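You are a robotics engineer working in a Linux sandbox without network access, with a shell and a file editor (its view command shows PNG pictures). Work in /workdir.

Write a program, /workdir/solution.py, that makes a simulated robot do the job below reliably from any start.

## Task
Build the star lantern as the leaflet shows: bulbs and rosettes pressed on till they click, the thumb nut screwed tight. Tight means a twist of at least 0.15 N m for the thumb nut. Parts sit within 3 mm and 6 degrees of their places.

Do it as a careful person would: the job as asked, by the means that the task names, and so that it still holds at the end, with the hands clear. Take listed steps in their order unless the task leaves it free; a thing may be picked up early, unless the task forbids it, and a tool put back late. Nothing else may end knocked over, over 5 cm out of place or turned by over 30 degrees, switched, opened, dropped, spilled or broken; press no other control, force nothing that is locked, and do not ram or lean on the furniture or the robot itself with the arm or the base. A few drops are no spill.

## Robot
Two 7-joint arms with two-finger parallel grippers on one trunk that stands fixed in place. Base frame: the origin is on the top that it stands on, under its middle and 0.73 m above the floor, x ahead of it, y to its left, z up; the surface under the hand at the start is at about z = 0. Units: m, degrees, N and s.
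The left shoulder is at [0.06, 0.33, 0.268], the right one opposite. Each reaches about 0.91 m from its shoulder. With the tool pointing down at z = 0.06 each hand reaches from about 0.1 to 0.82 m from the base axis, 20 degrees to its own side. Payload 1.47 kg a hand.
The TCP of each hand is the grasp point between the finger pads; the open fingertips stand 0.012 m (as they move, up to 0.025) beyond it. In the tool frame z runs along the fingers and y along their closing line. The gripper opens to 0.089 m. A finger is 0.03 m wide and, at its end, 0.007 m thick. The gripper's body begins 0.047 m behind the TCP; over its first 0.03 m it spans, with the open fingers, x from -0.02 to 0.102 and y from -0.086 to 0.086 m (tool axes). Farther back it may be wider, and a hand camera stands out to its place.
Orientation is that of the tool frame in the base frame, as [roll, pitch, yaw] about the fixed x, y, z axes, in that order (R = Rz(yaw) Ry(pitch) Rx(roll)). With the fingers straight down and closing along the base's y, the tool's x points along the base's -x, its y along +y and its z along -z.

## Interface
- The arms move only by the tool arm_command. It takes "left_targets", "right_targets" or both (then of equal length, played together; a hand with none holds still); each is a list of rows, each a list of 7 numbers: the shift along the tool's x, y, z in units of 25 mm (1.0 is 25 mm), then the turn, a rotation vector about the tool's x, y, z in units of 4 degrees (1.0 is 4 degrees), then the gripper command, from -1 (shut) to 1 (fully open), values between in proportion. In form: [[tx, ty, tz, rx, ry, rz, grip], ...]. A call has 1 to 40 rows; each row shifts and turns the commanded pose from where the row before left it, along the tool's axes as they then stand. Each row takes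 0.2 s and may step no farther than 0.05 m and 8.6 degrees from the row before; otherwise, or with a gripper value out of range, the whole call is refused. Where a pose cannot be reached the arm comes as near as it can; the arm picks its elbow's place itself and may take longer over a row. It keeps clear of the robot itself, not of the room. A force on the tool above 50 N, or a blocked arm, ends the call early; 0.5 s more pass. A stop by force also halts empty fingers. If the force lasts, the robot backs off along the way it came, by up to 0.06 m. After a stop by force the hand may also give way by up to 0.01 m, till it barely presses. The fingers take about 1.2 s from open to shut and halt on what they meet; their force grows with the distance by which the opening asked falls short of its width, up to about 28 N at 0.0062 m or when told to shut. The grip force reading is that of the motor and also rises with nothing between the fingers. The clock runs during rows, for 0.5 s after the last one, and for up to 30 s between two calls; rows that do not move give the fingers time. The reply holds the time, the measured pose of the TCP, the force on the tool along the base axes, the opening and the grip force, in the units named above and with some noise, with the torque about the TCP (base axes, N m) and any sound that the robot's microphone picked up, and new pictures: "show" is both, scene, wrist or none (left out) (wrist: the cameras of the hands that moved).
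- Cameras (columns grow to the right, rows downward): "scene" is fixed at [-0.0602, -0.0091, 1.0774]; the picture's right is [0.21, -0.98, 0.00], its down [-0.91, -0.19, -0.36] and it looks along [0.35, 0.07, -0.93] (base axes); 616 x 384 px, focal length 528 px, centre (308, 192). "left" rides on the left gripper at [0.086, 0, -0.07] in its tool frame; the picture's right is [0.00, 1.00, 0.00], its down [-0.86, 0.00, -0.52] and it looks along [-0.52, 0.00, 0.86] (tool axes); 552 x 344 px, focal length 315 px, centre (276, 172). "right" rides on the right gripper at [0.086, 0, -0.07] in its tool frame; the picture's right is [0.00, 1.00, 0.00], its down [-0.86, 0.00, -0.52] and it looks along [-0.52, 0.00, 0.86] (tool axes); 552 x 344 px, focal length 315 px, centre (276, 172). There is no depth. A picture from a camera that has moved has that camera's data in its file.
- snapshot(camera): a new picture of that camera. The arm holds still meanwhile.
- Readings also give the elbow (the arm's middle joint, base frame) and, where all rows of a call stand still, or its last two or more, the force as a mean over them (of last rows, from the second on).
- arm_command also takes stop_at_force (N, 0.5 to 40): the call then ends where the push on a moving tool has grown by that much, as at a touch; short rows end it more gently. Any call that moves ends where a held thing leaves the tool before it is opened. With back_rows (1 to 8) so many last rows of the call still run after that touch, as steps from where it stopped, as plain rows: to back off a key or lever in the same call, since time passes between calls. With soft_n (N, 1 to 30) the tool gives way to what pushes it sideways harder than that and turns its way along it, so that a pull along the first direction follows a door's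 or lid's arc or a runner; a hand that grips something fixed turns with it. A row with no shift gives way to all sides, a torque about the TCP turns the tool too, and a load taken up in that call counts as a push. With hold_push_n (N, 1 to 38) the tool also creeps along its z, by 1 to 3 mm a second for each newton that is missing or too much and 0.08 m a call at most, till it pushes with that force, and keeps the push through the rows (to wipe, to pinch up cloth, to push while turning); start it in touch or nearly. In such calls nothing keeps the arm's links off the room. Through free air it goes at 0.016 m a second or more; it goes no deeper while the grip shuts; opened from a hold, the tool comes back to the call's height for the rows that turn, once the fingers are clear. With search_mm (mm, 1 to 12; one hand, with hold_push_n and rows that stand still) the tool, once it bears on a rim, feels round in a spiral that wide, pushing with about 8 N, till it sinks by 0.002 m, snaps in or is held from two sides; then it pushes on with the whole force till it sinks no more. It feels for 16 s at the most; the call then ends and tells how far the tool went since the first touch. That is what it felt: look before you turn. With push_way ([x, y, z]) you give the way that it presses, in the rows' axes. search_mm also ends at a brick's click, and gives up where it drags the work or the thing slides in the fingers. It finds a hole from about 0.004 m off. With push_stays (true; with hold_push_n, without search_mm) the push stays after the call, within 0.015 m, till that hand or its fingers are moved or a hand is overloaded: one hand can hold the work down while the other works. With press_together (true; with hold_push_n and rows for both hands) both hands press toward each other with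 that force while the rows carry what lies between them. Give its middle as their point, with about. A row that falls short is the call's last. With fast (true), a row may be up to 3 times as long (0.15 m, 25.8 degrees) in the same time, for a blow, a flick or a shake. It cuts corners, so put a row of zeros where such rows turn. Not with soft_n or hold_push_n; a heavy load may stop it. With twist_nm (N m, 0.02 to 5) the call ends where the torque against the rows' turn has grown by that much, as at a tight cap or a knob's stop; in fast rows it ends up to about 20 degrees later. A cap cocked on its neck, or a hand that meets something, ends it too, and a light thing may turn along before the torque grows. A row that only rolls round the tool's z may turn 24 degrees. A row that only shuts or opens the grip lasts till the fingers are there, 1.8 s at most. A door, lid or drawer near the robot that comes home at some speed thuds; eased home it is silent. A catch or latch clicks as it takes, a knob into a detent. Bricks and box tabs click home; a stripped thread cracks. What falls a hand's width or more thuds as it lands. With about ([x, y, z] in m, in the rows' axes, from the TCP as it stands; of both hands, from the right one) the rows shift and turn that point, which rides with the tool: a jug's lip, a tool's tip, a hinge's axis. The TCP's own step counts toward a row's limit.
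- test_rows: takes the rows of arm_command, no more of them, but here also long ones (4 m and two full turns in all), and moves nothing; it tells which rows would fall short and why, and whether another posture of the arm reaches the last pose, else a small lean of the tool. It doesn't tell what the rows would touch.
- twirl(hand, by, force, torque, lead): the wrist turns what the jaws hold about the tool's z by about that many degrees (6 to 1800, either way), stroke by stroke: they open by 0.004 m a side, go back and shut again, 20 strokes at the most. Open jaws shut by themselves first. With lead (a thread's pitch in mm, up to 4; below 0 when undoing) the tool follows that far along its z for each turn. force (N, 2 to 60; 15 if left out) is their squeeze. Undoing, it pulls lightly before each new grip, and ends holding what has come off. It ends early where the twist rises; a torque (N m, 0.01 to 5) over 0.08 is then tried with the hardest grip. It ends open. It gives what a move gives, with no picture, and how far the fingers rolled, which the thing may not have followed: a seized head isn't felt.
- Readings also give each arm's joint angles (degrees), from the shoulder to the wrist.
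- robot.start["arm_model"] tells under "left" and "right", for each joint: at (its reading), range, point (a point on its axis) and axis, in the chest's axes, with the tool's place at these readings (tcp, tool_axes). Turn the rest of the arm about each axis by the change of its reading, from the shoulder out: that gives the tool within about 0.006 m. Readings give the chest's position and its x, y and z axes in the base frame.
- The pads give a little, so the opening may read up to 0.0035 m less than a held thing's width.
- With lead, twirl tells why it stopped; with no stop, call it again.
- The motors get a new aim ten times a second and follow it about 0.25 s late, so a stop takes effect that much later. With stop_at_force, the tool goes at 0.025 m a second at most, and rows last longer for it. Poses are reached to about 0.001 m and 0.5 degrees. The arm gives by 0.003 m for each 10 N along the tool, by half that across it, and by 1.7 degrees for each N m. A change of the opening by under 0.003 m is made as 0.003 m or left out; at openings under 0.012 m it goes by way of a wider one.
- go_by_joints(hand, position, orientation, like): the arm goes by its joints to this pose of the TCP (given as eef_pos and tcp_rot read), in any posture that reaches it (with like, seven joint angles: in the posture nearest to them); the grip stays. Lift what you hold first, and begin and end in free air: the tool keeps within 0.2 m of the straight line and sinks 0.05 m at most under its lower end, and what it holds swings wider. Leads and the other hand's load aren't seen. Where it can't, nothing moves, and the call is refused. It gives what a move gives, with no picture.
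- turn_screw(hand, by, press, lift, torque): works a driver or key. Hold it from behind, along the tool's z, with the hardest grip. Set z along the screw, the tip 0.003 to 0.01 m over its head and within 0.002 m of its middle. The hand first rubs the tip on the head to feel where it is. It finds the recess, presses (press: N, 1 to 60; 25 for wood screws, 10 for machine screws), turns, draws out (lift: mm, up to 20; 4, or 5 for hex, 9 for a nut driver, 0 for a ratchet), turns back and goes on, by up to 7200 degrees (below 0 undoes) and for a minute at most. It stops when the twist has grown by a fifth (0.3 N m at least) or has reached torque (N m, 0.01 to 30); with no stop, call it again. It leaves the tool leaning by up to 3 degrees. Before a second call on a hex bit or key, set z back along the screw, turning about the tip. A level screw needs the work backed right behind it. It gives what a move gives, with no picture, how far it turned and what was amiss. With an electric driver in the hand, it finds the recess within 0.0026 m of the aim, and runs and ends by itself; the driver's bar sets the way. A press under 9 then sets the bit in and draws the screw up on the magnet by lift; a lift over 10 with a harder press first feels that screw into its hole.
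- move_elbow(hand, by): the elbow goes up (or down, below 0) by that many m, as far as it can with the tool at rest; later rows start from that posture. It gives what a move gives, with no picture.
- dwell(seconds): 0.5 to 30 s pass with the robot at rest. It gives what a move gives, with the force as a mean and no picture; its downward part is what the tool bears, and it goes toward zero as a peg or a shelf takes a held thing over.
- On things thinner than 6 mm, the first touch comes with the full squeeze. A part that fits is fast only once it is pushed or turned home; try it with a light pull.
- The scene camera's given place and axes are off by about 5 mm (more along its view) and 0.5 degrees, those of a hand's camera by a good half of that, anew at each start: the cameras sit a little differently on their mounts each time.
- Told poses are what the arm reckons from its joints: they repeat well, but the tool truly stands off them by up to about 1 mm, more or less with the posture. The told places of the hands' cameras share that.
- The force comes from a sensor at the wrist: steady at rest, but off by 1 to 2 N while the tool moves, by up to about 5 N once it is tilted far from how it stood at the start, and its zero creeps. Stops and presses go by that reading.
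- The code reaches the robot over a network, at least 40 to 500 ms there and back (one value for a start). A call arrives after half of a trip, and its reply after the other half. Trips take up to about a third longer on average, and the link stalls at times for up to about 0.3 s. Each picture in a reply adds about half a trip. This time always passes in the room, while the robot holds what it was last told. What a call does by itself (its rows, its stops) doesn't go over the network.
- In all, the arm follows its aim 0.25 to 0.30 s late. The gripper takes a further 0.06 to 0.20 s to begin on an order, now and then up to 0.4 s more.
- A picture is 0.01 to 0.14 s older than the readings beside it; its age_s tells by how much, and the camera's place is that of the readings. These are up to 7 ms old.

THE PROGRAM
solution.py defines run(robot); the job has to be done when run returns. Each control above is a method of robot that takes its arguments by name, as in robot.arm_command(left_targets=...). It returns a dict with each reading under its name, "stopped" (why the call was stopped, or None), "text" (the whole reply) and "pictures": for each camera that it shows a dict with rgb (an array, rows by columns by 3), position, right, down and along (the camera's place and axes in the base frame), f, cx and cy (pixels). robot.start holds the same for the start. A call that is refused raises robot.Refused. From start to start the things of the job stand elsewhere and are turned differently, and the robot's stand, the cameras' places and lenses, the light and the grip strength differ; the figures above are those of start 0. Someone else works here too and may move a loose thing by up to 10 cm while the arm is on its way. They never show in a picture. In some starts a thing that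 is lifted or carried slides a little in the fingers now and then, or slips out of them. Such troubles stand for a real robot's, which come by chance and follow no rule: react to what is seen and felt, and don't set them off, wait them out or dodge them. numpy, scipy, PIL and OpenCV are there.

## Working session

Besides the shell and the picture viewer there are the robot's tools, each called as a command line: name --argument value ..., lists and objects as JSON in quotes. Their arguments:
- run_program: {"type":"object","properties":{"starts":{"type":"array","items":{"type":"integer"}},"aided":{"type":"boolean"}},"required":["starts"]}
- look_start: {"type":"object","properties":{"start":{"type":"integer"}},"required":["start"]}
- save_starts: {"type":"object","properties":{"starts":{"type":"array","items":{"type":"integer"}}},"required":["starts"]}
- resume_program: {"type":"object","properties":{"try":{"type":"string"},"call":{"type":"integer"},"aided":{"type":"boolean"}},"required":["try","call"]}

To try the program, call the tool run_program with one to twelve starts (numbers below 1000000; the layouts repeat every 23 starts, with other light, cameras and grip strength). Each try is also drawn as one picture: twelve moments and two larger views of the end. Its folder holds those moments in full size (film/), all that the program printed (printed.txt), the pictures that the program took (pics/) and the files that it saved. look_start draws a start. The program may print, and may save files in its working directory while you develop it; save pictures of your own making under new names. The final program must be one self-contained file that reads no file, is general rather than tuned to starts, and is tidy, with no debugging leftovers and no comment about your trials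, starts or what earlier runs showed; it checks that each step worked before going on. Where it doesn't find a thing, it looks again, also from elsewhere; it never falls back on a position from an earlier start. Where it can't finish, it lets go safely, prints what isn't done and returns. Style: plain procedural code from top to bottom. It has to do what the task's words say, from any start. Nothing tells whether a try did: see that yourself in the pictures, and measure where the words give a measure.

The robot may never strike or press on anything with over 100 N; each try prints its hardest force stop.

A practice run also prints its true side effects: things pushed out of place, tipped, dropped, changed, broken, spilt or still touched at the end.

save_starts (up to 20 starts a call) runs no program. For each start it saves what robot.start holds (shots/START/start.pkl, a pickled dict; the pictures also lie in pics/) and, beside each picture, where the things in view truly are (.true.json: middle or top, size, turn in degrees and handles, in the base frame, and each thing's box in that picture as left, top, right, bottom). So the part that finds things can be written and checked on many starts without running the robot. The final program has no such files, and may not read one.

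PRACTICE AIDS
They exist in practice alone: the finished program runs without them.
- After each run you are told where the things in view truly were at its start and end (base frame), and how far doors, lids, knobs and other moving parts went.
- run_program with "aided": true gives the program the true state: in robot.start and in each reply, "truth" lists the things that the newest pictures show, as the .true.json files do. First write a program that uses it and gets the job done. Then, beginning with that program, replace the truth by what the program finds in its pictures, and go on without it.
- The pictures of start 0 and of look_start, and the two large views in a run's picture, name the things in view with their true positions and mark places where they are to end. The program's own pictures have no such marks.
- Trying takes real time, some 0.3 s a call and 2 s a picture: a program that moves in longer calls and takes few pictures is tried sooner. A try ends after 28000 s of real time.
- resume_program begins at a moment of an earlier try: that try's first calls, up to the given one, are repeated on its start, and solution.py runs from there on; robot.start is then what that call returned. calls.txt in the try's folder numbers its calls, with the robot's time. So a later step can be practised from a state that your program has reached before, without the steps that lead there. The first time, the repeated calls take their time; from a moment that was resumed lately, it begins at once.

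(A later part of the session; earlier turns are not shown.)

```bash
cd /workdir && cat src/3_vision.py
```

```text
# ---------------------------------------------------------------- pictures

def camera(view):
    """The camera's corrected place and axes (rows: right, down, along)."""
    fix = ARM[view['hand']]['camera fix']
    return view['place'] + fix[:3] @ view['axes'], Rot.from_rotvec(fix[3:], degrees=True).as_matrix() @ view['axes']


def project(view, points):
    place, axes = camera(view)
    seen = (points - place) @ axes.T
    return view['f'] * seen[..., :2] / np.maximum(seen[..., 2:], 0.01) + view['centre']


def on_plane(view, pixels, height):
    place, axes = camera(view)
    flat = (pixels - view['centre']) / view['f']
    rays = flat @ axes[:2] + axes[2]
    return place + rays * (height - place[2]) / np.minimum(rays[..., 2:], -0.01)


def sample(image, pixels, smooth=cv2.INTER_LINEAR):
    """The image's values at these pixels, 0 outside it."""
    grid = np.clip(pixels, -1e4, 1e4).astype(np.float32).reshape(-1, pixels.shape[-2], 2)
    return cv2.remap(image, grid, None, smooth).reshape(pixels.shape[:-1] + image.shape[2:])


def hull(pixels):
    return cv2.convexHull(np.asarray(pixels, np.float32))[:, 0]


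def paint(mask, pixels, value):
    cv2.fillConvexPoly(mask, np.round(hull(pixels)).astype(np.int32), value)


def make_view(hand, reply):
    """A hand camera's picture with its colour classes and the mask of what the fingers leave free."""
    picture = reply['pictures'][hand]
    axes = Rot.from_matrix([picture['right'], picture['down'], picture['along']]).as_matrix()
    view = dict(hand=hand, place=np.array(picture['position']), axes=axes, f=picture['f'],
                centre=np.array([picture['cx'], picture['cy']]) - 0.5)
    rgb = cv2.GaussianBlur(picture['rgb'].astype(np.float32), (0, 0), 0.7) + 1
    coarse = rgb[::4, ::4].reshape(-1, 3)
    tints = coarse / coarse.mean(1, keepdims=True)
    spread = np.ptp(tints, axis=1)
    view['rgb'] = rgb = rgb / np.median(tints[spread <= max(0.25, spread.min())], 0)
    view['grey'] = rgb.mean(2)
    hue, saturation, value = cv2.split(cv2.cvtColor(rgb, cv2.COLOR_RGB2HSV))
    vivid = saturation * value / (value + 10)
    view['green'] = np.float32((hue > 85) & (hue < 175) & (vivid > 0.2))
    view['red'] = np.float32(((hue < 20) | (hue > 330)) & (vivid > 0.24))
    view['gold'] = np.float32((hue >= 20) & (hue < 68) & (vivid > 0.33))
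    view['blue'] = np.float32((hue > 200) & (hue < 250) & (vivid > 0.45))
    view['coloured'] = view['green'] + view['red'] + view['gold']
    view['red'] = np.maximum(view['red'], view['gold'] * cv2.dilate(view['red'], np.ones((7, 7))))  # with its gold trim

    p, R = tool_pose(hand)
    half = reply[hand + '_width'] / 2
    tip = tip_length(2 * half)
    free = np.ones(hue.shape, np.float32)
    for side in (1, -1):
        for x, thick, end in ((0.0155, 0.0075, tip), (0.0155, 0.014, tip - 0.016), (0.019, 0.04, tip - 0.046)):
            box = np.array([(a, side * b, c) for a in (-x, x) for b in (half, half + thick) for c in (-0.05, end)])
            paint(free, project(view, p + box @ R.T), 0)
    view['free'] = cv2.erode(free, np.ones((5, 5)), borderValue=0)
    view['held'] = [(ARM[hand]['load']['kind'], load_pose(hand))] if ARM[hand]['load'] else []
    return view


def find_edges(view, colour, pixels, normals, reach):
    """Where, along each normal, a thing of this colour ends. Returns the edges, which were found and which are in sight."""
    steps = np.arange(-reach - 2.5, reach + 2.6, 0.5)
    spots = pixels[:, None] + steps[:, None] * normals[:, None]
    rgb, free = sample(view['rgb'], spots, cv2.INTER_CUBIC), sample(view['free'], spots) > 0.99
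    change = np.linalg.norm(rgb[:, 5:-3] - rgb[:, 3:-5], axis=2)
    if colour == 'white':
        grey, plain = rgb.mean(2), sample(view['coloured'], spots) < 0.1
        gate = (grey[:, :-8] > 1.15 * grey[:, 8:]) & plain[:, :-8] & plain[:, 8:]
    else:
        member = sample(view[colour], spots)
        gate = member[:, :-8] - member[:, 8:] > 0.4
    before, here, after = change[:, :-2], change[:, 1:-1], change[:, 2:]
    strength = here * ((gate & free[:, :-8] & free[:, 8:])[:, 1:-1] & (here >= before) & (here >= after))
    best = np.arange(len(pixels)), strength.argmax(1)
    bend = np.minimum(before[best] - 2 * here[best] + after[best], -1e-6)
    offset = steps[best[1] + 5] + np.clip(0.25 * (before[best] - after[best]) / bend, -0.5, 0.5)
    middle = len(steps) // 2
    return pixels + offset[:, None] * normals, strength[best] > 4, free[:, middle - 5] & free[:, middle + 5]


def image_normals(view, points, along, outward):
    """Unit normals in the picture for edges that run `along`, on their `outward` side."""
    pixels = project(view, points)
    normals = (project(view, points + 1e-4 * along) - pixels)[:, ::-1] * [1, -1]
    normals /= np.linalg.norm(normals, axis=1, keepdims=True) + 1e-12
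    return normals * np.sign(np.sum((project(view, points + 1e-4 * outward) - pixels) * normals, 1, keepdims=True))


def covered(view, frame):
    """The mask of what the held part and the parts on the frame hide, with a margin."""
    mask = np.zeros_like(view['free'])
    for kind, pose in [(kind, seat_pose(kind, number, frame)) for kind, number in SCENE['filled']] + view['held']:
        paint(mask, project(view, placed(pose, shape(kind))), 1)
    return cv2.dilate(mask, np.ones((7, 7)))


def outline(view, kind, pose):
    """The edges that the thing makes in this view, as (colour inside, points in its own axes, normals in the picture)."""
    R = turned(*pose[3:])
    if kind == 'frame':
        points, outward = frame_outline()
        world = placed(pose, points)
        normals = image_normals(view, world, np.cross(UP, outward) @ R.T, outward @ R.T)
        wall = np.sum((project(view, world - PLATE_TOP * UP) - project(view, world)) * normals, 1)
        sharp = ((wall < 0.3) | (wall > 3.5)) & (sample(covered(view, pose), project(view, world)) == 0)
        return [('white', points[sharp], normals[sharp])]
    body = shape(kind)
    pixels = project(view, placed(pose, body))
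    order = cv2.convexHull(pixels.astype(np.float32), returnPoints=False)[:, 0]
    following = np.roll(order, -1)
    sides = pixels[following] - pixels[order]
    lengths = np.linalg.norm(sides, axis=1)
    where = np.interp((np.arange(90) + 0.5) / 90, np.r_[0, lengths.cumsum()] / lengths.sum(), np.arange(len(order) + 1))
    i, share = where.astype(int), where[:, None] % 1
    points = body[order[i]] * (1 - share) + body[following[i]] * share
    normals = (sides / lengths[:, None])[i, ::-1] * [1, -1]
    if kind == 'bulb':
        radial = toward(np.arange(0, 360, 8))
        seam = KINDS[kind]['width'] / 2 * radial + SOCKET_LENGTH * UP
        sight = (camera(view)[0] - pose[:3]) @ R
        front = radial @ sight > 0.15 * np.linalg.norm(sight)
        across = image_normals(view, placed(pose, seam), np.cross(UP, radial) @ R.T, R[:, 2])
        socket, glass = points[:, 2] < SOCKET_LENGTH - 0.0005, points[:, 2] > SOCKET_LENGTH + 0.001
        groups = [('green', points[socket], normals[socket]), ('green', seam[front], across[front]),
                  ('white', points[glass], normals[glass])]
        return [group for group in groups if len(group[1])]
    return [(KINDS[kind]['colour'], points, normals)]


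def fit(views, kind, guess, doubt, reach=10, camera_doubt=None):
    """Fits a thing's outline to the pictures' edges; `doubt` tells how unsure each number of the guessed pose is.

    With `camera_doubt` the camera's correction is fitted too. Returns the pose and the share of the outline that fits.
    """
    arm = ARM[views[0]['hand']]
    x = np.zeros(6 if camera_doubt is None else 12)

    def misses(x, matches):
        if camera_doubt is not None:
            arm['camera fix'] = x[6:] * camera_doubt
        pose = guess + x[:6] * doubt
        return np.concatenate([np.sum((project(view, placed(pose, points)) - edges) * normals, 1)
                               for view, points, edges, normals in matches])

    def costs(x, matches, scale):
        miss = misses(x, matches)
        return np.r_[np.sign(miss) * np.sqrt(np.log1p((miss / scale) ** 2)) * scale, 0.7 * x]

    for span in (reach, reach, 5, 3, 2):
        matches, in_sight, pose = [], 0, guess + x[:6] * doubt
        for view in views:
            for colour, points, normals in outline(view, kind, pose):
                edges, found, visible = find_edges(view, colour, project(view, placed(pose, points)), normals, span)
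                matches.append((view, points[found], edges[found], normals[found]))
                in_sight += np.sum(visible | found)
        x = least_squares(costs, x, args=(matches, span / 4), max_nfev=15).x
    return guess + x[:6] * doubt, np.sum(np.abs(misses(x, matches)) < 1.2) / max(in_sight, 20)


def contrast(view, points, outward, step):
    """How much brighter the picture is just inside these edge points than just outside; 0 where they are hidden."""
    inside, outside = project(view, points - step * outward), project(view, points + step * outward)
    ratio = np.log((sample(view['grey'], inside) + 1) / (sample(view['grey'], outside) + 1))
    return np.clip(ratio, -0.35, 0.35) * (sample(view['free'], inside) * sample(view['free'], outside) > 0.99)


def find_frame(views):
    """The frame's pose from the view that shows it best, or None."""
    cell = 0.002
    radius = cell * np.hypot(*np.mgrid[-64:65, -64:65])
    ring, around = np.abs(radius - 0.110) < 0.004, np.abs(radius - 0.122) < 0.004
    template = np.float32(ring / ring.sum() - around / around.sum())
    x, y = np.mgrid[0:0.8:cell, -0.55:0.55:cell]
    plane = np.stack([x, y, 0 * x + PLATE_TOP], -1)
    points, outward = frame_outline()
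    eye = toward(np.arange(-90, 91, 15))
    angles = np.arange(0, 360, 1.5)
    turns = np.array([turned(a).T for a in angles])
    best, best_score = None, 0
    for view in views:
        pixels = project(view, plane)
        seen = sample(view['free'], pixels) > 0.99
        white = np.log(sample(view['rgb'].min(2), pixels) + 1)
        raised = np.clip(cv2.morphologyEx(np.where(seen, white, 6), cv2.MORPH_TOPHAT, np.ones((13, 13))), 0, 0.3) * seen
        response = cv2.filter2D(np.float32(raised), -1, template)
        centre = plane[np.unravel_index(response.argmax(), response.shape)] - PLATE_TOP * UP
        if response.max() < 0.08:
            continue
        spokes = np.abs(contrast(view, centre + points @ turns, outward @ turns, 0.003)).mean(1)
        hanger = centre + (0.012 * eye + [0.121, 0, PLATE_TOP]) @ turns
        hanger = np.max([contrast(v, hanger, eye @ turns, 0.004).mean(1) for v in views], 0)
        guess = np.array([*centre, angles[np.argmax(spokes + 0.2 * hanger)], 0, 0])
        pose, share = fit([view], 'frame', guess, np.array([0.01, 0.01, 0.003, 3, 0, 0]), reach=5)
        if share > 0.35 and share * response.max() > best_score:
            best, best_score = pose, share * response.max()
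    return best


def find_leaflet(views):
    """The pose of the middle of the leaflet's lower edge, its x axis pointing behind it, or None."""
    half, t = LEAFLET_WIDTH / 2, np.linspace(0.03, 0.97, 16)[:, None]
    rise, across = np.array([LEAFLET_LEAN, 0, LEAFLET_HEIGHT]), np.array([0., 1, 0])
    points = np.vstack([(2 * t - 1) * half * across, half * across + t * rise / 2, -half * across + t * rise / 2])
    outward = np.repeat([-rise / np.linalg.norm(rise), across, -across], len(t), 0)
    best, score = np.r_[SCENE['frame'][:2] + [0.2, 0], 0], 0
    for spans, counts, step in (((0.15, 0.25, 24), (26, 35, 17), 0.01), ((0.012, 0.016, 3), (9, 9, 9), 0.004)):
        grid = np.meshgrid(*[np.linspace(-s, s, n) for s, n in zip(spans, counts)])
        trials = best + np.stack(grid, -1).reshape(-1, 3)
        turns = Rot.from_euler('z', -trials[:, 2:], degrees=True).as_matrix()
        edges, normals = points @ turns + (trials * [1, 1, 0])[:, None], outward @ turns
        scores = sum(contrast(view, edges, normals, step).mean(1) for view in views)
        best, score = trials[scores.argmax()], scores.max()
    return np.array([best[0], best[1], 0, best[2], 0, 0]) if score > 0.25 else None


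def open_table(view):
    """The mask of where loose parts can be seen."""
    mask = view['free'].copy()
    section = ((-0.005, 0), (LEAFLET_DEPTH, 0), (LEAFLET_LEAN, LEAFLET_HEIGHT + 0.005))
    wedge = [(x, side * (LEAFLET_WIDTH / 2 + 0.003), z) for x, z in section for side in (1, -1)]
    paint(mask, project(view, placed(SCENE['leaflet'], wedge)), 0)
    return mask * (1 - covered(view, SCENE['frame']))


def middle_of(polygon):
    m = cv2.moments(polygon)
    return np.array([m['m10'], m['m01']]) / max(m['m00'], 1e-9)


def blobs(view, colour, table):
    """The convex outlines of this colour's patches that lie wholly in sight."""
    mask = cv2.morphologyEx(view[colour], cv2.MORPH_CLOSE, np.ones((3, 3)) if view['place'][2] > 0.3 else np.ones((7, 7)))
    contours, _ = cv2.findContours(np.uint8(mask * table), cv2.RETR_EXTERNAL, cv2.CHAIN_APPROX_NONE)
    inner = cv2.erode(table, np.ones((3, 3)), borderValue=0)
    whole = [c[:, 0] for c in contours if len(c) >= 8 and inner[c[:, 0, 1], c[:, 0, 0]].mean() > 0.85]
    return [hull(np.vstack([c + d for d in ((0.3, 0), (-0.3, 0), (0, 0.3), (0, -0.3))])) for c in whole]


def match_blob(view, kind, blob):
    """The resting pose in which a part of this kind looks most like the blob, and how alike they are (0 to 1)."""
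    body, centre, area = shape(kind), middle_of(blob), cv2.contourArea(blob)
    best, best_score = None, 0
    for yaw in range(0, 360, 6 if kind == 'star point' else 360):
        pose = np.array([0., 0, 0, yaw, 0, 0])
        middle = placed(pose, body).mean(0)
        spot = on_plane(view, centre, middle[2])
        pose[:3] += spot - middle
        pose[:3] += spot - on_plane(view, middle_of(hull(project(view, placed(pose, body)))), middle[2])
        drawn = hull(project(view, placed(pose, body)))
        if not 0.3 < area / max(cv2.contourArea(drawn), 1) < 2.5:
            break
        shared = min(cv2.intersectConvexConvex(drawn, blob)[0], area, cv2.contourArea(drawn))
        score = shared / (area + cv2.contourArea(drawn) - shared)
        if score > best_score:
            best, best_score = pose, score
    return best, best_score


def match_bulb(view, pixel, table):
    """The pose in which a drawn bulb, standing or lying, looks most like the picture near this pixel, and how alike they are."""
    spot, body = on_plane(view, pixel, 0.008), shape('bulb')
    cell = 0.0008 * view['f'] / ((spot - view['place']) @ view['axes'][2])
    grid = pixel + cell * np.stack(np.mgrid[-32:33, -32:33][::-1], -1)
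    red, green, _ = np.moveaxis(np.log(sample(view['rgb'], grid) + 3), 2, 0)
    seen = sample(table, grid) > 0.99
    if seen.mean() < 0.7:
        return None, 0
    patch = np.dstack([np.clip(1.5 * (red - np.median(red[seen])), -0.7, 0.5) * seen, np.clip(1.5 * (green - red), -0.7, 0.7) * seen])
    radius = KINDS['bulb']['width'] / 2
    best, best_score = None, 0
    for rest in [(0, 0, 0, 0)] + [(radius, yaw, 90, 0) for yaw in range(0, 360, 12)]:
        pose = np.array([0, 0, *rest], float)
        pose[:2] = (spot - placed(pose, BULB_LENGTH / 2 * UP))[:2]
        halves = [(body[body[:, 2] <= SOCKET_LENGTH], (-0.7, 0.7)), (body[body[:, 2] >= SOCKET_LENGTH], (0.5, 0))]
        glass_nearer = (view['place'] - spot) @ turned(*pose[3:])[:, 2] > 0
        drawn = np.zeros((45, 45, 2), np.float32)
        for half, shade in halves if glass_nearer else halves[::-1]:
            paint(drawn, (project(view, placed(pose, half)) - pixel) / cell + 22, shade)
        _, score, _, corner = cv2.minMaxLoc(cv2.matchTemplate(patch, cv2.GaussianBlur(drawn, (0, 0), 1 + 0.6 / cell), cv2.TM_CCOEFF_NORMED))
        if score > best_score:
            pose[:3] += on_plane(view, pixel + cell * (np.array(corner) - 10), 0.008) - spot
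            best, best_score = pose, score
    return best, best_score


def find_bulbs(view, table):
    """The bulbs in a view, looked for at green patches and at pale spots of their size."""
    size = view['f'] * KINDS['bulb']['width'] / view['place'][2]
    pale = cv2.morphologyEx(np.log(view['grey']), cv2.MORPH_TOPHAT, np.ones((int(2 * size), int(2 * size)))) > 0.25
    bulbs = []
    for mask, least in ((view['green'], 0.08), (pale, 0.15)):
        _, _, stats, middles = cv2.connectedComponentsWithStats(np.uint8(mask * table))
        for (_, _, width, height, area), pixel in zip(stats[1:], middles[1:]):
            if area > least * size ** 2 and max(width, height) < 2.2 * size and in_range(view, pixel):
                pose, score = match_bulb(view, pixel, table)
                if score > 0.7 and all(apart(pose, bulb['pose']) > 0.008 for bulb in bulbs):
                    bulbs.append(dict(kind='bulb', pose=pose, score=score))
    return bulbs


def in_range(view, pixel):
    """Whether the table at this pixel is seen steeply enough to judge."""
    return apart(on_plane(view, pixel, 0.01), view['place']) < view['place'][2] + 0.11


def find_parts(view):
    """The kit's parts in a view, as dicts, and other coloured things, as (x, y, radius)."""
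    table, parts, others = open_table(view), [], []
    for colour in ('red', 'green', 'gold', 'blue'):
        for blob in blobs(view, colour, table):
            centre = on_plane(view, middle_of(blob), 0.01)
            radius = np.linalg.norm(on_plane(view, blob, 0.01) - centre, axis=1).max()
            if radius < (0.014 if colour == 'green' else 0.009):
                continue
            paint(table, blob, 0)
            kinds = [kind for kind in KINDS if kind != 'bulb' and KINDS[kind]['colour'] == colour]
            kind, pose, score = max([(kind, *match_blob(view, kind, blob)) for kind in kinds], key=lambda m: m[2], default=(0, 0, 0))
            if in_range(view, middle_of(blob)) and score > 0.72:
                parts.append(dict(kind=kind, pose=pose, score=score))
            elif in_range(view, middle_of(blob)) and 0.016 < radius < 0.045:
                others.append((*centre[:2], radius))
    return parts + find_bulbs(view, table), others
```

```bash
cd /workdir && cat src/4_job.py
```

```text
# ---------------------------------------------------------------- keeping track of the table

def look(hand):
    return make_view(hand, send(hand, np.zeros((1, 6)), show='wrist'))


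def viewpoint(hand, place, heading, tilt, cost=0):
    """A plan that puts the hand's camera at this place."""
    R = pointing(heading, tilt)
    return dict(hand=hand, opening=0.014, cost=cost, poses=[(np.array(place) - R @ CAMERA_AT, R)])


def look_at(spot, hands=SIDE, distance=0.3, heading=None, tilt=15):
    """A picture of a spot, from near the wished side if one is given. None if no hand gets there."""
    plans = []
    for hand in hands:
        for side in range(0, 360, 15):
            for lean in (tilt, tilt - 15, tilt + 15):
                sight = pointing(side, lean) @ [-0.36, 0, 0.93]
                cost = abs(lean - tilt) / 30 + (0 if heading is None else abs(wrap(side - heading)) / 40)
                plans.append(viewpoint(hand, spot - distance * sight, side, lean, cost))
    plan = begin(plans)
    return plan and look(plan['hand'])


def forget(part):
    SCENE['loose'] = [other for other in SCENE['loose'] if other is not part]


def notice(view):
    """Updates the list of loose parts: each sighting raises a part's credit, each empty place lowers it."""
    found, others = find_parts(view)
    found = [part for part in found if apart(part['pose'], SCENE['frame']) < 0.6]
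    table = open_table(view)
    for part in SCENE['loose']:
        twins = [new for new in found if new['kind'] == part['kind'] and apart(new['pose'], part['pose']) < 0.02]
        if twins:
            twin = min(twins, key=lambda new: apart(new['pose'], part['pose']))
            found = [new for new in found if new is not twin]
            part.update(pose=twin['pose'], credit=min(part['credit'] + twin['score'], 2), seen=view)
        elif sample(table, project(view, placed(part['pose'], 1.3 * shape(part['kind'])))).min() > 0.99:
            part['credit'] -= 0.4
    SCENE['loose'] = [part for part in SCENE['loose'] if part['credit'] > 0]
    SCENE['loose'] += [dict(kind=new['kind'], pose=new['pose'], credit=new['score'], seen=view, failed=[]) for new in found]
    SCENE['table'] += [tuple(part['pose'][:2]) for part in SCENE['loose'] if part['credit'] > 1 and part['seen'] is view]
    SCENE['table'] = [tuple(corner) for corner in hull(SCENE['table'] + [SCENE['leaflet'][:2]])]
    known = [part['pose'] for part in SCENE['loose']]
    others += [old for old in SCENE['others'] if sample(table, project(view, np.array([[*old[:2], 0.01]])))[0] < 0.99]
    SCENE['others'] = [thing for thing in others if apart(thing, SCENE['frame']) > FRAME_RADIUS + 0.02
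                       and all(apart(thing, pose) > 0.035 for pose in known)]


def loose(kind):
    return [part for part in SCENE['loose'] if part['kind'] == kind]


def free_seats(kind):
    return [number for number in range(KINDS[kind]['count']) if (kind, number) not in SCENE['filled']]


def survey_views(shift=0):
    """Pictures from high above that together cover the table; `shift` varies their places."""
    views = []
    for hand, side in SIDE.items():
        for x, y, heading, tilt in ((0.36, 0.44, 25, 20), (0.52, 0.29, 0, 31), (0.42, 0.04, -20, 31), (0.22, 0.07, -30, 22)):
            place = np.array([x - 0.04 * shift, side * (y + 0.07 * shift), 0.5])
            if begin([viewpoint(hand, place, side * (heading + 50 * shift) + turn, tilt, abs(turn) / 20) for turn in (0, 20, -20)]):
                views.append(look(hand))
    return views


def calibrate(hand):
    """Finds how the hand's camera really sits, from pictures of the frame taken from all round."""
    frame = SCENE['frame']
    outward = bearing(frame[:3] - ARM[hand]['points'][0])
    views = [look_at(frame[:3], [hand], distance, outward + turn, tilt) for turn, tilt, distance in
             ((135, 20, 0.3), (70, 0, 0.23), (0, 22, 0.29), (-70, 0, 0.29), (-135, 5, 0.23))]
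    views = [view for view in views if view]
    if len(views) < 3:
        raise RuntimeError('the %s hand cannot see the frame from enough sides' % hand)
    pose, share = fit(views, 'frame', frame, np.array([0.01, 0.01, 0.002, 3, 0, 0]), camera_doubt=np.repeat([0.003, 0.4], 3))
    if share < 0.8:
        raise RuntimeError('the %s camera cannot be calibrated' % hand)
    SCENE['frame'] = pose


def get_bearings():
    """Finds the frame, the leaflet and the loose parts."""
    for hand in SIDE:
        rise(hand, 0.38)
    views = []
    for shift in (0, 1, -1):
        views += survey_views(shift)
        SCENE['frame'] = find_frame(views)
        SCENE['leaflet'] = None if SCENE['frame'] is None else find_leaflet(views)
        if SCENE['leaflet'] is not None:
            break
    else:
        raise RuntimeError('the frame and its leaflet are not to be seen')
    for hand in reversed(SIDE):
        calibrate(hand)
    for view in views:
        notice(view)


def search(kind):
    """Looks over the whole table, from new places each time, until a loose part of this kind shows."""
    for shift in (0, 1, -1, 2):
        if not loose(kind):
            for view in survey_views(shift):
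                notice(view)
    if not loose(kind):
        raise RuntimeError('a %s is not to be found' % kind)


def track_frame(view):
    """Refreshes the frame's pose from a close picture. False if it is not where it was."""
    pose, share = fit([view], 'frame', SCENE['frame'], np.array([0.004, 0.004, 0.0002, 2, 0, 0]))
    if share > 0.5:
        SCENE['frame'] = pose
    return share > 0.5


def refind_frame(hands):
    """Finds the frame again after it has been moved."""
    old = SCENE['frame']
    for heading in (None, 0, 120, -120):
        view = look_at(old[:3], hands, 0.42, heading, 25)
        pose = view and find_frame([view])
        if pose is not None:
            pose[3] = old[3] + wrap(5 * (pose[3] - old[3])) / 5
            SCENE['frame'] = pose
            notice(view)
            return
    raise RuntimeError('the frame is not to be found')


# ---------------------------------------------------------------- choosing how to hold and where to put

def has_direction(kind, pose):
    return kind == 'star point' or lying(pose)


def grasp_plan(hand, kind, pose, heading, tilt, cost=0):
    """A plan to grip a resting part. Where the part has a direction, `heading` counts from that."""
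    spec, own = KINDS[kind], has_direction(kind, pose)
    width = spec['width'] if not own or heading % 180 == 0 else BULB_LENGTH if kind == 'bulb' else FIN_LENGTH
    side, tip = heading + own * pose[3], tip_length(width)
    stands_up = lying(pose) and heading == tilt == 0
    if stands_up:  # the socket juts out beside the pads, so that it can be set on the table
        R = pointing(side, -4)
        p = pose[:3] - R @ [-0.018, 0, tip - 0.0034]
    else:  # the more the fingers lean, the nearer to their lower corner they hold the part
        R, lower = pointing(side, tilt), -np.sign(tilt) * FINGER_WIDTH / 2
        foot = placed(pose, [spec['width'] / 2, 0, BULB_LENGTH / 2]) if lying(pose) else pose[:3]
        p = foot + spec['hold'] * UP + lower * (1 - abs(tilt) / 45) ** 2 * toward(side) - R @ [lower, 0, tip]
    near = p + 0.027 * UP
    far = near + R[:, 2] * (TRAVEL_HEIGHT - near[2]) / R[2, 2]
    return dict(hand=hand, width=width, opening=width + TAKING_PLAY, cost=cost, heading=heading, tilt=tilt, pose=pose,
                stands_up=stands_up, poses=[(far, R), (near, R), (p, R)])


def seat_plans(hand, kind, heading, at):
    """Plans that take a part, held at `at` in the tool's axes, to the free seats."""
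    plans = []
    for number in free_seats(kind):
        seat = seat_pose(kind, number)
        for side in [heading] if kind == 'star point' else range(0, 360, 9):
            R = pointing(seat[3] + side)
            p = seat[:3] - R @ at
            plans.append(dict(hand=hand, opening=KINDS[kind]['width'] + LEAVING_PLAY, cost=0, number=number, side=side,
                              heading=heading, poses=[(np.r_[p[:2], TRAVEL_HEIGHT], R), (p, R)]))
    return plans


def direct_holds(kind, pose):
    """The hands and headings with which an upright grip gets the part on with the job."""
    if lying(pose):
        return [(hand, 0) for hand in SIDE]
    at = (KINDS[kind]['hold'] + tip_length(KINDS[kind]['width'])) * UP
    headings = (0, 180) if kind == 'star point' else (0,)
    plans = ranked([plan for hand in SIDE for heading in headings for plan in seat_plans(hand, kind, heading, at)])
    turns = (0,) if kind == 'star point' else range(0, 360, 15)
    return sorted({(plan['hand'], plan['heading'] + turn) for plan in plans for turn in turns})


def free_spots(kind):
    """Bare places of the table among the kit's things, well spread, the roomiest first."""
    x, y = np.mgrid[0.12:0.6:0.015, -0.4:0.41:0.015]
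    spots = np.stack([x.ravel(), y.ravel(), 0 * x.ravel()], 1)
    standing = np.vstack([posts(), [*SCENE['frame'][:2], FRAME_RADIUS, 0], [*placed(SCENE['frame'], [0.121, 0, 0])[:2], 0.012, 0]])
    room = (np.linalg.norm(spots[:, None, :2] - standing[:, :2], axis=2) - standing[:, 2]).min(1)
    room = np.minimum(room, (SCENE['leaflet'][:3] - spots) @ toward(SCENE['leaflet'][3]))
    table = hull(SCENE['table'])
    size, chosen = np.linalg.norm(shape(kind)[:, :2], axis=1).max(), []
    for i in np.argsort(-room):
        on_table = cv2.pointPolygonTest(table, tuple(spots[i, :2]), True) > 0.01
        if on_table and room[i] > max(0.03, size + 0.005) and all(apart(spots[i], spot) > 0.04 for spot in chosen):
            chosen.append(spots[i])
    return chosen[:16]


# ---------------------------------------------------------------- handling parts

def pick(part):
    """Looks at a loose part closely, grips it and lifts it. Returns the hand that holds it, or None."""
    kind, planned = part['kind'], part['pose']
    direct = direct_holds(kind, planned)
    plan = begin([grasp_plan(hand, kind, planned, heading, tilt, abs(tilt) / 20 + 2 * part['failed'].count((hand, heading // 45, tilt))
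                             + (0 if tilt == 0 and (hand, heading) in direct else 2.5))
                  for hand in SIDE for heading in range(0, 360, 90 if has_direction(kind, planned) else 15)
                  for tilt in (0, 20, -20, 35, -35)], part)
    if plan is None:
        part['failed'].append(None)
        return None
    hand, heading, tilt = plan['hand'], plan['heading'], plan['tilt']
    part['failed'].append((hand, heading // 45, tilt))
    views = [look(hand)]
    notice(views[0])
    if part['seen'] is not views[0]:
        forget(part)
        wider = look_at(planned[:3], [hand], 0.36, tilt=25)
        if wider:
            notice(wider)
        return None
    doubt = np.array([0.005, 0.005, 0.0002, 15, 0, 0])
    part['pose'] = fit(views, kind, part['pose'], doubt, reach=5)[0]
    plan = grasp_plan(hand, kind, part['pose'], heading, tilt)
    if lying(part['pose']) != lying(planned) or not ranked([plan], part):
        return None
    way_back = plan['poses'][1::-1]
    if glide(hand, *plan['poses'][1]):
        views.append(look(hand))
        pose, share = fit(views, kind, part['pose'], doubt, reach=5)
        plan = grasp_plan(hand, kind, pose, heading, tilt)
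        if share > 0.5 and grip(hand, kind, plan):
            forget(part)
    for p, R in way_back:
        glide(hand, p, R, step=0.015)
    return hand if holding(hand) else None


def grip(hand, kind, plan):
    """Goes down the last stretch and shuts the jaws. True if they hold the part."""
    p, R = plan['poses'][-1]
    glide(hand, p, R, step=0.004, stop_at_force=4)
    if np.linalg.norm(tool_pose(hand)[0] - p) > 0.002:
        return False
    if LINK['reply']['stopped']:
        glide(hand, tool_pose(hand)[0] + 0.002 * UP)
    width = set_opening(hand, 0)
    if abs(width - plan['width']) > 0.003:
        set_opening(hand, plan['opening'])
        return False
    (p, R), pose = tool_pose(hand), plan['pose']
    middle = BULB_LENGTH / 2 * turned(*pose[3:])[:, 2] @ R[:, 1]
    at = (pose[:3] - p) @ R * [1, 0, 1] - [0, middle, 0]  # the jaws have centred it
    ARM[hand]['load'] = dict(plan, kind=kind, width=width, at=at, axes=R.T @ turned(*pose[3:]))
    return True


def holding(hand):
    """Whether the part is still between the jaws."""
    load = ARM[hand]['load']
    if load and LINK['reply'][hand + '_width'] < 0.005:
        ARM[hand]['load'] = None
    return ARM[hand]['load'] is not None


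def has_slid(view):
    """Whether the held part shows elsewhere in the picture than where it was gripped."""
    kind, expected = view['held'][0]
    pose, share = fit([view], kind, expected, np.array([0.002, 0.002, 0, 2, 0, 0]), reach=5)
    return share < 0.35 or apart(pose, expected) > 0.0013


def let_go(hand):
    set_opening(hand, ARM[hand]['load']['width'] + LEAVING_PLAY)
    ARM[hand]['load'] = None


def set_down(hand):
    """Sets the held part on the table where a better grip can take it on. A bulb is tipped up to stand on its socket."""
    load = ARM[hand]['load']
    kind, base = load['kind'], load['at']
    height, pitch, tilts = 0, 0, [load['tilt']]
    if lying(load['pose']):
        base = base + KINDS[kind]['width'] / 2 * load['axes'][:, 0]
        height, pitch, tilts = (0, 0, [68, 60]) if load['stands_up'] else (KINDS[kind]['width'] / 2, 90, tilts)
    rests = [np.r_[spot[:2], height, yaw, pitch, 0] for spot in free_spots(kind) for yaw in range(0, 360, 30)]
    own, direct = has_direction(kind, rests[0]), direct_holds(kind, rests[0])
    onward = ranked([grasp_plan(taker, kind, rest, heading, 0) for rest in rests for taker, heading in direct if own or heading == rest[3]])
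    ease = {tuple(plan['pose'][:3 + own]): plan['cost'] + 0.3 * (plan['hand'] != hand) for plan in reversed(onward)}
    plans = []
    for rest in rests:
        for tilt in tilts:
            R = pointing(rest[3] + load['heading'], tilt)
            p = (rest[:3] * [1, 1, 0] + load['stands_up'] * KINDS[kind]['width'] / 2 * toward(rest[3])) - R @ base
            plans.append(dict(hand=hand, opening=load['width'] + LEAVING_PLAY, rest=rest,
                              cost=ease.get(tuple(rest[:3 + own]), 8) + (tilts[0] - tilt) / 12,
                              poses=[(np.r_[p[:2], TRAVEL_HEIGHT], R), (p, R)]))
    plan = begin(plans)
    if not holding(hand):
        return
    if plan is None:
        raise RuntimeError('there is no room to set down a %s' % kind)
    p, R = plan['poses'][-1]
    glide(hand, p + 0.012 * UP, R, step=0.02)
    glide(hand, p - 0.003 * UP, R, step=0.001, stop_at_force=2)
    let_go(hand)
    rise(hand)
    SCENE['loose'].append(dict(kind=kind, pose=plan['rest'], credit=3, seen=None, failed=[]))


def bring_over_seat(hand):
    """Carries the held part to just above a free seat and lines it up by sight. Returns the seat's number or None."""
    load = ARM[hand]['load']
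    kind = load['kind']
    for _ in range(4):
        plan = begin(seat_plans(hand, kind, load['heading'], load['at']))
        if plan is None or not holding(hand):
            return None
        for gap in (0.006, 0.002):
            view = look(hand)
            if has_slid(view):
                rise(hand)
                return None
            if not track_frame(view):
                break
            seat = seat_pose(kind, plan['number'])
            R = pointing(seat[3] + plan['side'])
            p = seat[:3] + (KINDS[kind]['entry'] + gap) * UP - R @ load['at']
            glide(hand, p, R, step=0.015)
        else:
            settle(hand, p)
            return plan['number']
        rise(hand)
        refind_frame([hand])
    return None


def short_of_seat(hand, number):
    return load_pose(hand)[2] - seat_pose(ARM[hand]['load']['kind'], number)[2]


def press_till_click(hand, clicks, lowest):
    """Bears down ever harder until the part clicks or the tool sinks to `lowest`."""
    for _ in range(10):
        if LINK['clicks'] == clicks and felt(hand)[2] < 40 and tool_pose(hand)[0][2] > lowest:
            push(hand, min(felt(hand)[2] + 9, 44))
    ease_off(hand)


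def press_home(hand, number, clicks):
    """Presses the held part till it clicks; if it slides in the grip, the shut fingertips press on its top."""
    kind = ARM[hand]['load']['kind']
    press_till_click(hand, clicks, tool_pose(hand)[0][2] - short_of_seat(hand, number) - 0.0015)
    let_go(hand)
    if LINK['clicks'] == clicks:
        rise(hand, 0.085)
        set_opening(hand, 0)
        track_frame(look(hand))
        top = seat_pose(kind, number)[:3] + (shape(kind)[:, 2].max() + tip_length(0)) * UP
        glide(hand, top + 0.008 * UP)
        glide(hand, top - 0.002 * UP, step=0.002, stop_at_force=3)
        press_till_click(hand, clicks, top[2] - 0.002)
    return LINK['clicks'] > clicks


def tighten(hand):
    raise KeyError('at the nut')


def put_on(hand):
    """Mounts the held part. Where that fails it is set down, to be taken afresh."""
    kind, clicks = ARM[hand]['load']['kind'], LINK['clicks']
    spec = KINDS[kind]
    number = bring_over_seat(hand)
    if number is not None:
        glide(hand, ARM[hand]['aim'][0] - (spec['entry'] + 0.005) * UP, step=0.001, stop_at_force=3)
        if short_of_seat(hand, number) > spec['engaged']:
            send(hand, np.zeros((10, 6)), hold_push_n=9, search_mm=3)
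            ease_off(hand)
    if number is None or short_of_seat(hand, number) > spec['engaged']:
        rise(hand)
        if holding(hand):
            set_down(hand)
        return
    if kind in ('bulb', 'rosette'):
        done = press_home(hand, number, clicks)
    elif kind == 'thumb nut':
        done = tighten(hand)
    else:
        let_go(hand)
    rise(hand)
    SCENE['filled'].append((kind, number))
    view = look(hand)
    track_frame(view)
    fit([view], kind, seat_pose(kind, number), np.array([0.001, 0.001, 0, 2, 0, 0]), reach=5)


def build():
    get_bearings()
    for kind in KINDS:
        for _ in range(10 + 6 * KINDS[kind]['count']):
            if not free_seats(kind):
                break
            search(kind)
            hand = pick(min(loose(kind), key=lambda part: (len(part['failed']), lying(part['pose']), -part['credit'])))
            if hand and (lying(ARM[hand]['load']['pose']) or ARM[hand]['load']['tilt']):
                set_down(hand)
            elif hand:
                put_on(hand)
        if free_seats(kind):
            raise RuntimeError('a %s will not go on' % kind)


def run(robot):
    start = robot.start
    LINK.update(robot=robot, reply=start, clicks=0)
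    SCENE.update(frame=None, leaflet=None, loose=[], others=[], filled=[], table=[(0.06, 0.33), (0.06, -0.33)])
    for hand in SIDE:
        model, chest = start['arm_model'][hand], np.array(start['chest position'])
        ARM[hand] = {'at': np.array(model['at']), 'range': np.array(model['range']), 'points': model['point'] + chest,
                     'axes': np.array(model['axis']), 'tcp': model['tcp'] + chest, 'tool axes': np.array(model['tool_axes']).T,
                     'aim': tool_pose(hand), 'opening': FULL_OPENING, 'camera fix': np.zeros(6), 'load': None}
    build()
    for hand in SIDE:
        travel(hand, parking_posture(hand, 55))
```

```bash
cd /workdir && cat src/9_debug.py; cat resume.py; cat sm.sh lg.sh build.sh ed.py; cat dev.py; ls runs; ls runs/012_start10 | head; ls runs/012_start10/pics | wc -l; nproc; free -g
```

```text
# ======== development wrappers
import pickle as _pk, time as _tm, traceback as _tb, zlib as _zl
np.set_printoptions(precision=1, suppress=True, linewidth=250)
_LOG = []; _N = [0, 0]; _FITS = []
def _log(*a):
    if not _LOG: _LOG.append(open('log.txt', 'w'))
    print('%4d %6.1f' % (_N[0], LINK['reply']['time']), *a, file=_LOG[0], flush=True)
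def _mm(p): return np.array(p) * [1e3, 1e3, 1e3, 1, 1, 1][:len(p)]
def _wrap(name, before=None, after=None):
    if name not in globals(): return
    f = globals()[name]
    def g(*a, **k):
        if before: before(*a, **k)
        r = f(*a, **k)
        if after: after(r, *a, **k)
        return r
    globals()[name] = g
class _Spy:
    def __init__(s, r): s.r = r; s.start = r.start; s.Refused = r.Refused
    def __getattr__(s, name):
        def call(**k):
            try: r = getattr(s.r, name)(**k)
            except s.Refused as e:
                _log('    REFUSED', name, k.get('hand'), np.round(k.get('like', 0)), e); raise
            _N[0] += 1
            if r.get('time', 0) > 2200: raise KeyError('too long')
            h = k.get('hand') or ('left' if 'left_targets' in k else 'right')
            if 'time' not in r:
                if 'every row' not in r['text']: _log('    ', name, r['text'])
                return r
            extra = [l for l in r['text'].split('\n') if not l.startswith(('time', 'left_', 'right_', 'chest', 'left joints', 'right joints'))]
            o = {a: b for a, b in k.items() if 'targets' not in a and a not in ('hand', 'position', 'orientation', 'like')}
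            q = np.round(r[h + '_joint angles']).astype(int) if name == 'go_by_joints' else ''
            if name == 'go_by_joints' and np.abs(q - k['like']).max() > 8: q = (q, 'LIKE', np.round(k['like']))
            _log('    .', name[:5], h[0], _mm(r[h + '_eef_pos']), 'F', r[h + '_contact_force'], 'w', round(1000 * r[h + '_width'], 1), q, o or '', ' | '.join(extra).replace('the force on the tool changed by as much as was asked; the commanded pose now lies on the row\'s line, as far along as the tool got', 'touch'))
            return r
        return call
def _view(v, hand, reply):
    _N[1] += 1; v['id'] = _N[1]
    r = {k: x for k, x in reply.items() if k != 'text'}; r['_st'] = ARM[hand]['load'], list(SCENE['filled']), SCENE['frame']
    with open('views%d.pkl' % (_N[1] // 60), 'ab') as f: _pk.dump((v['id'], hand, _zl.compress(_pk.dumps(r), 1)), f)
    _log('   view', v['id'], hand)
def _fit(r, views, kind, guess, doubt, *a, **k):
    _log('   fit', kind, [v['id'] for v in views], _mm(r[0]), 'moved', _mm(r[0] - guess), 'share %.2f' % r[1])
    _FITS.append(([v['id'] for v in views], kind, guess.copy(), doubt, r[0].copy(), r[1]))
def _parts(*a, **k): _log('  loose', ' '.join('%s%s(%.0f,%.0f,y%.0f)c%.1f' % (p['kind'][:3], '-' * int(lying(p['pose'])), *_mm(p['pose'])[[0, 1, 3]], p['credit']) for p in SCENE['loose']), 'others', np.round(np.array(SCENE['others']) * 1000).astype(int).tolist())
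def _state():
    return dict(ARM=ARM, SCENE={**SCENE, 'loose': [{**p, 'seen': None} for p in SCENE['loose']]})
def _pick(part, *a, **k):
    _log('PICK', part['kind'], _mm(part['pose']))
    with open('states.pkl', 'ab') as f: _pk.dump((_N[0], _state()), f)
_wrap('make_view', after=_view); _wrap('fit', after=_fit)
_wrap('get_bearings', after=lambda r: (_parts(), _log('  frame', _mm(SCENE['frame']), 'leaflet', _mm(SCENE['leaflet']), [_mm(a['camera fix']) for a in ARM.values()])))
_wrap('pick', _pick, lambda r, *a, **k: _log('  picked', r, _mm(ARM[r]['load']['at']) if r and ARM[r]['load'] else 'FAILED') or (r or _parts()))
_wrap('ranked', after=lambda r, plans, *a, **k: _log('   ranked', len(plans), '->', len(r), [(p['hand'][0], round(float(p['cost']), 2), p.get('heading'), p.get('tilt')) for p in r[:1]]))
for _n in ('stand_up', 'put_on', 'set_down', 'tighten', 'press_home', 'inspect', 'survey_views', 'refind_frame'):
    _wrap(_n, lambda *a, _n=_n, **k: _log(_n.upper(), *[x for x in a if isinstance(x, (str, int))]), lambda r, *a, _n=_n, **k: _log('  end', _n, r))
_wrap('short_of_seat', after=lambda r, *a: _log('   short %.1f' % (1000 * r)))
_CNT = []
def _many(*a):
    _CNT.append(1)
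    if len(_CNT) > 8: raise KeyError('too many refinds')
_wrap('refind_frame', _many)
_wrap('tighten', lambda *a: _pick(dict(kind='TIGHTEN', pose=np.zeros(6))))
_run = run
def run(robot):
    try: _run(_Spy(robot))
    except Exception: _log(_tb.format_exc()); print(_tb.format_exc()[-130:])
    _pk.dump((_state(), _FITS), open('end.pkl', 'wb'))
    print('filled', len(SCENE['filled']), 'cpu %.0f' % _tm.process_time())
# usage: python3 resume.py RUN CALL [extra.py]  -> builds solution.py that continues from the saved state
import sys,pickle,base64,zlib,glob,os
from dev import loadall,rundir
n,s=[(n,s) for n,s in loadall(rundir(sys.argv[1])+'/states.pkl') if n>=int(sys.argv[2])][0]
os.system('bash build.sh dbg')
b=base64.b64encode(zlib.compress(pickle.dumps(s))).decode()
open('solution.py','a').write(f'''
import base64 as _b64
_S=_pk.loads(_zl.decompress(_b64.b64decode("{b}")))
_N[0]={n}
def get_bearings():
    for h in SIDE: ARM[h].update(_S['ARM'][h])
    SCENE.update(_S['SCENE'])
    if 'experiment' in globals():
        experiment(); raise KeyError('experiment over')
'''+(open(sys.argv[3]).read() if len(sys.argv)>3 else ''))
print('resume',rundir(sys.argv[1]),'at call',n)
# short summary of a log
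grep -E 'PICK|picked|SET_DOWN|PUT_ON|REFIND|SURVEY|short|heard|end press|end tight|Error:|REFUSED|fall short|left the|stopped' runs/*$1/log.txt | grep -v ': touch$' | sed -E 's/ +/ /g; s/^ ?([0-9]+) [0-9.]+ /\1 /; s/^([0-9]+) PICK (...)[a-z ]* \[ ?(-?[0-9]+)[.0-9]* (-?[0-9]+).*/| \1 \2(\3,\4)/; s/^[0-9]+ picked None.*/FAIL/; s/^[0-9]+ picked (.).*/\1/; s/^[0-9]+ SET_DOWN.*/down/; s/^[0-9]+ PUT_ON.*/on/; s/^[0-9]+ short /s/; s/^([0-9]+) .*(stopped.*)/\1 \2/; s/.*heard: //; s/^[0-9]+ end [a-z_]* //; s/^[0-9]+ REFIND.*/REFIND/; s/^[0-9]+ SURVEY_VIEWS/SURVEY/' | uniq | cut -c1-140 | tr '\n' ' ' | cut -c1-${2:-2200}; echo
# log between calls
awk -v a=$2 -v b=$3 '$1+0>=a && $1+0<=b' runs/*$1/log.txt | grep -v loose | sed -E "s/ +/ /g; s/\{'show': 'wrist'\}//; s/^ ?([0-9]+) [0-9.]+/\1/; s/\. arm_c //" | uniq | cut -c1-${4:-190}
cd /workdir; cat src/1_head.py src/2_arm.py src/3_vision.py src/4_job.py > solution.py
[ "$1" = dbg ] && cat src/9_debug.py >> solution.py
python3 -c "import solution"
def sub(f,a,b):
    f={'1':'src/1_head.py','2':'src/2_arm.py','3':'src/3_vision.py','4':'src/4_job.py','9':'src/9_debug.py'}.get(f,f)
    s=open(f).read(); assert s.count(a)==1,(f,a,s.count(a)); open(f,'w').write(s.replace(a,b))
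import pickle,zlib,glob,sys,time,json
_src=''.join(open(f'src/{f}.py').read() for f in ('1_head','2_arm','3_vision','4_job'))
_src=_src.replace("    return (np.min(gaps, 0) - radii).min(1)","    LINK['gaps']=(np.array(gaps)-radii).min(2).T; LINK['which']=(np.min(gaps,0)-radii).argmin(1)+6\n    return (np.min(gaps, 0) - radii).min(1)")
exec(_src)
from mont import mont,crop
np.set_printoptions(precision=1,suppress=True,linewidth=220)
def loadall(f):
    out=[]
    with open(f,'rb') as h:
        while True:
            try: out.append(pickle.load(h))
            except EOFError: return out
def rundir(r): return sorted(glob.glob(f'runs/*{r}'))[-1]
def state(r,call=None):
    d=rundir(r)
    st=pickle.load(open(d+'/end.pkl','rb'))[0] if call is None else [s for n,s in loadall(d+'/states.pkl') if n>=call][0]
    ARM.update(st['ARM']); SCENE.update(st['SCENE'])
    LINK['reply']={**{h+'_joint angles':parking_posture(h,55) for h in SIDE},**{h+'_width':.02 for h in SIDE}}
_C={}
def raw(r,i):
    f=f'{rundir(r)}/views{i//60}.pkl'
    if f not in _C:
        if len(_C)>4: _C.clear()
        _C[f]={n:(h,z) for n,h,z in loadall(f)}
    h,z=_C[f][i]; return h,pickle.loads(zlib.decompress(z))
def getview(r,i):
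    h,x=raw(r,i); LINK['reply']=x
    if '_st' in x: ARM[h]['load'],SCENE['filled'],fr=x['_st']; SCENE['frame']=SCENE['frame'] if fr is None else fr
    else: ARM[h]['load']=None
    v=make_view(h,x); v['id']=i; return v
def fits(r): return pickle.load(open(rundir(r)+'/end.pkl','rb'))[1]
def pic(r,i):
    h,x=raw(r,i); im=x['pictures'][h]['rgb'][...,::-1].copy(); cv2.putText(im,str(i),(3,14),0,.5,(0,255,255),1); return im
def mm(p): return np.array(p)*[1e3,1e3,1e3,1,1,1][:len(p)]
def overlay(v,kind,pose,size=330,reach=3,pad=1.5,label=''):
    G=[(project(v,placed(pose,P)),*find_edges(v,c,project(v,placed(pose,P)),N,reach)) for c,P,N in outline(v,kind,pose)]
    U,E,f,vis=[np.concatenate(x) for x in zip(*G)]
    m=(U.max(0)+U.min(0))/2; w=int(min(np.ptp(U,axis=0).max()*pad,560)); o=np.clip((m-w/2).astype(int),-290,[552,344]); Z=size/w
    im=(255*np.clip(v['rgb'][...,::-1]/255.,0,1)**.7).astype('u1'); im[cv2.morphologyEx(v['free'],cv2.MORPH_GRADIENT,np.ones((2,2)))>0]=(0,128,255)
    im=crop(im,*o,w,w,Z)
    for u in U: cv2.circle(im,tuple(np.round((u-o+.5)*Z-.5).astype(int).tolist()),1,(255,255,0),-1)
    for u in E[f]: cv2.circle(im,tuple(np.round((u-o+.5)*Z-.5).astype(int).tolist()),1,(255,0,255),-1)
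    cv2.putText(im,label,(3,14),0,.5,(0,255,255),1)
    return im
def why(hand,p,R,opening,ignore=None,outward=55):
    q,ok=postures(hand,np.array([p]),np.array([R])); b=body_balls(hand,q,opening); room_to_things(b,ignore)
    print(hand,ok,np.round(q[0]),'robot',[round(1000*room_to_robot(hand,b,parking_posture(OTHER[hand],o))[0]) for o in (55,20,130)],'table,posts,leaf,wall,side,ring',np.round(1000*LINK['gaps'][0]),LINK['which'])
003_start0
004_start0
005_start0
005_start1
006_start0
007_start0
008_start0
009_start0
009_start10
010_start0
011_start10
012_start0
012_start10
012_start2
calls.txt
end.pkl
film
film.png
log.txt
pics
printed.txt
solution.py
states.pkl
views0.pkl
486
2
               total        used        free      shared  buff/cache   available
Mem:               3           0           3           0           0           3
Swap:              0           0           0
```

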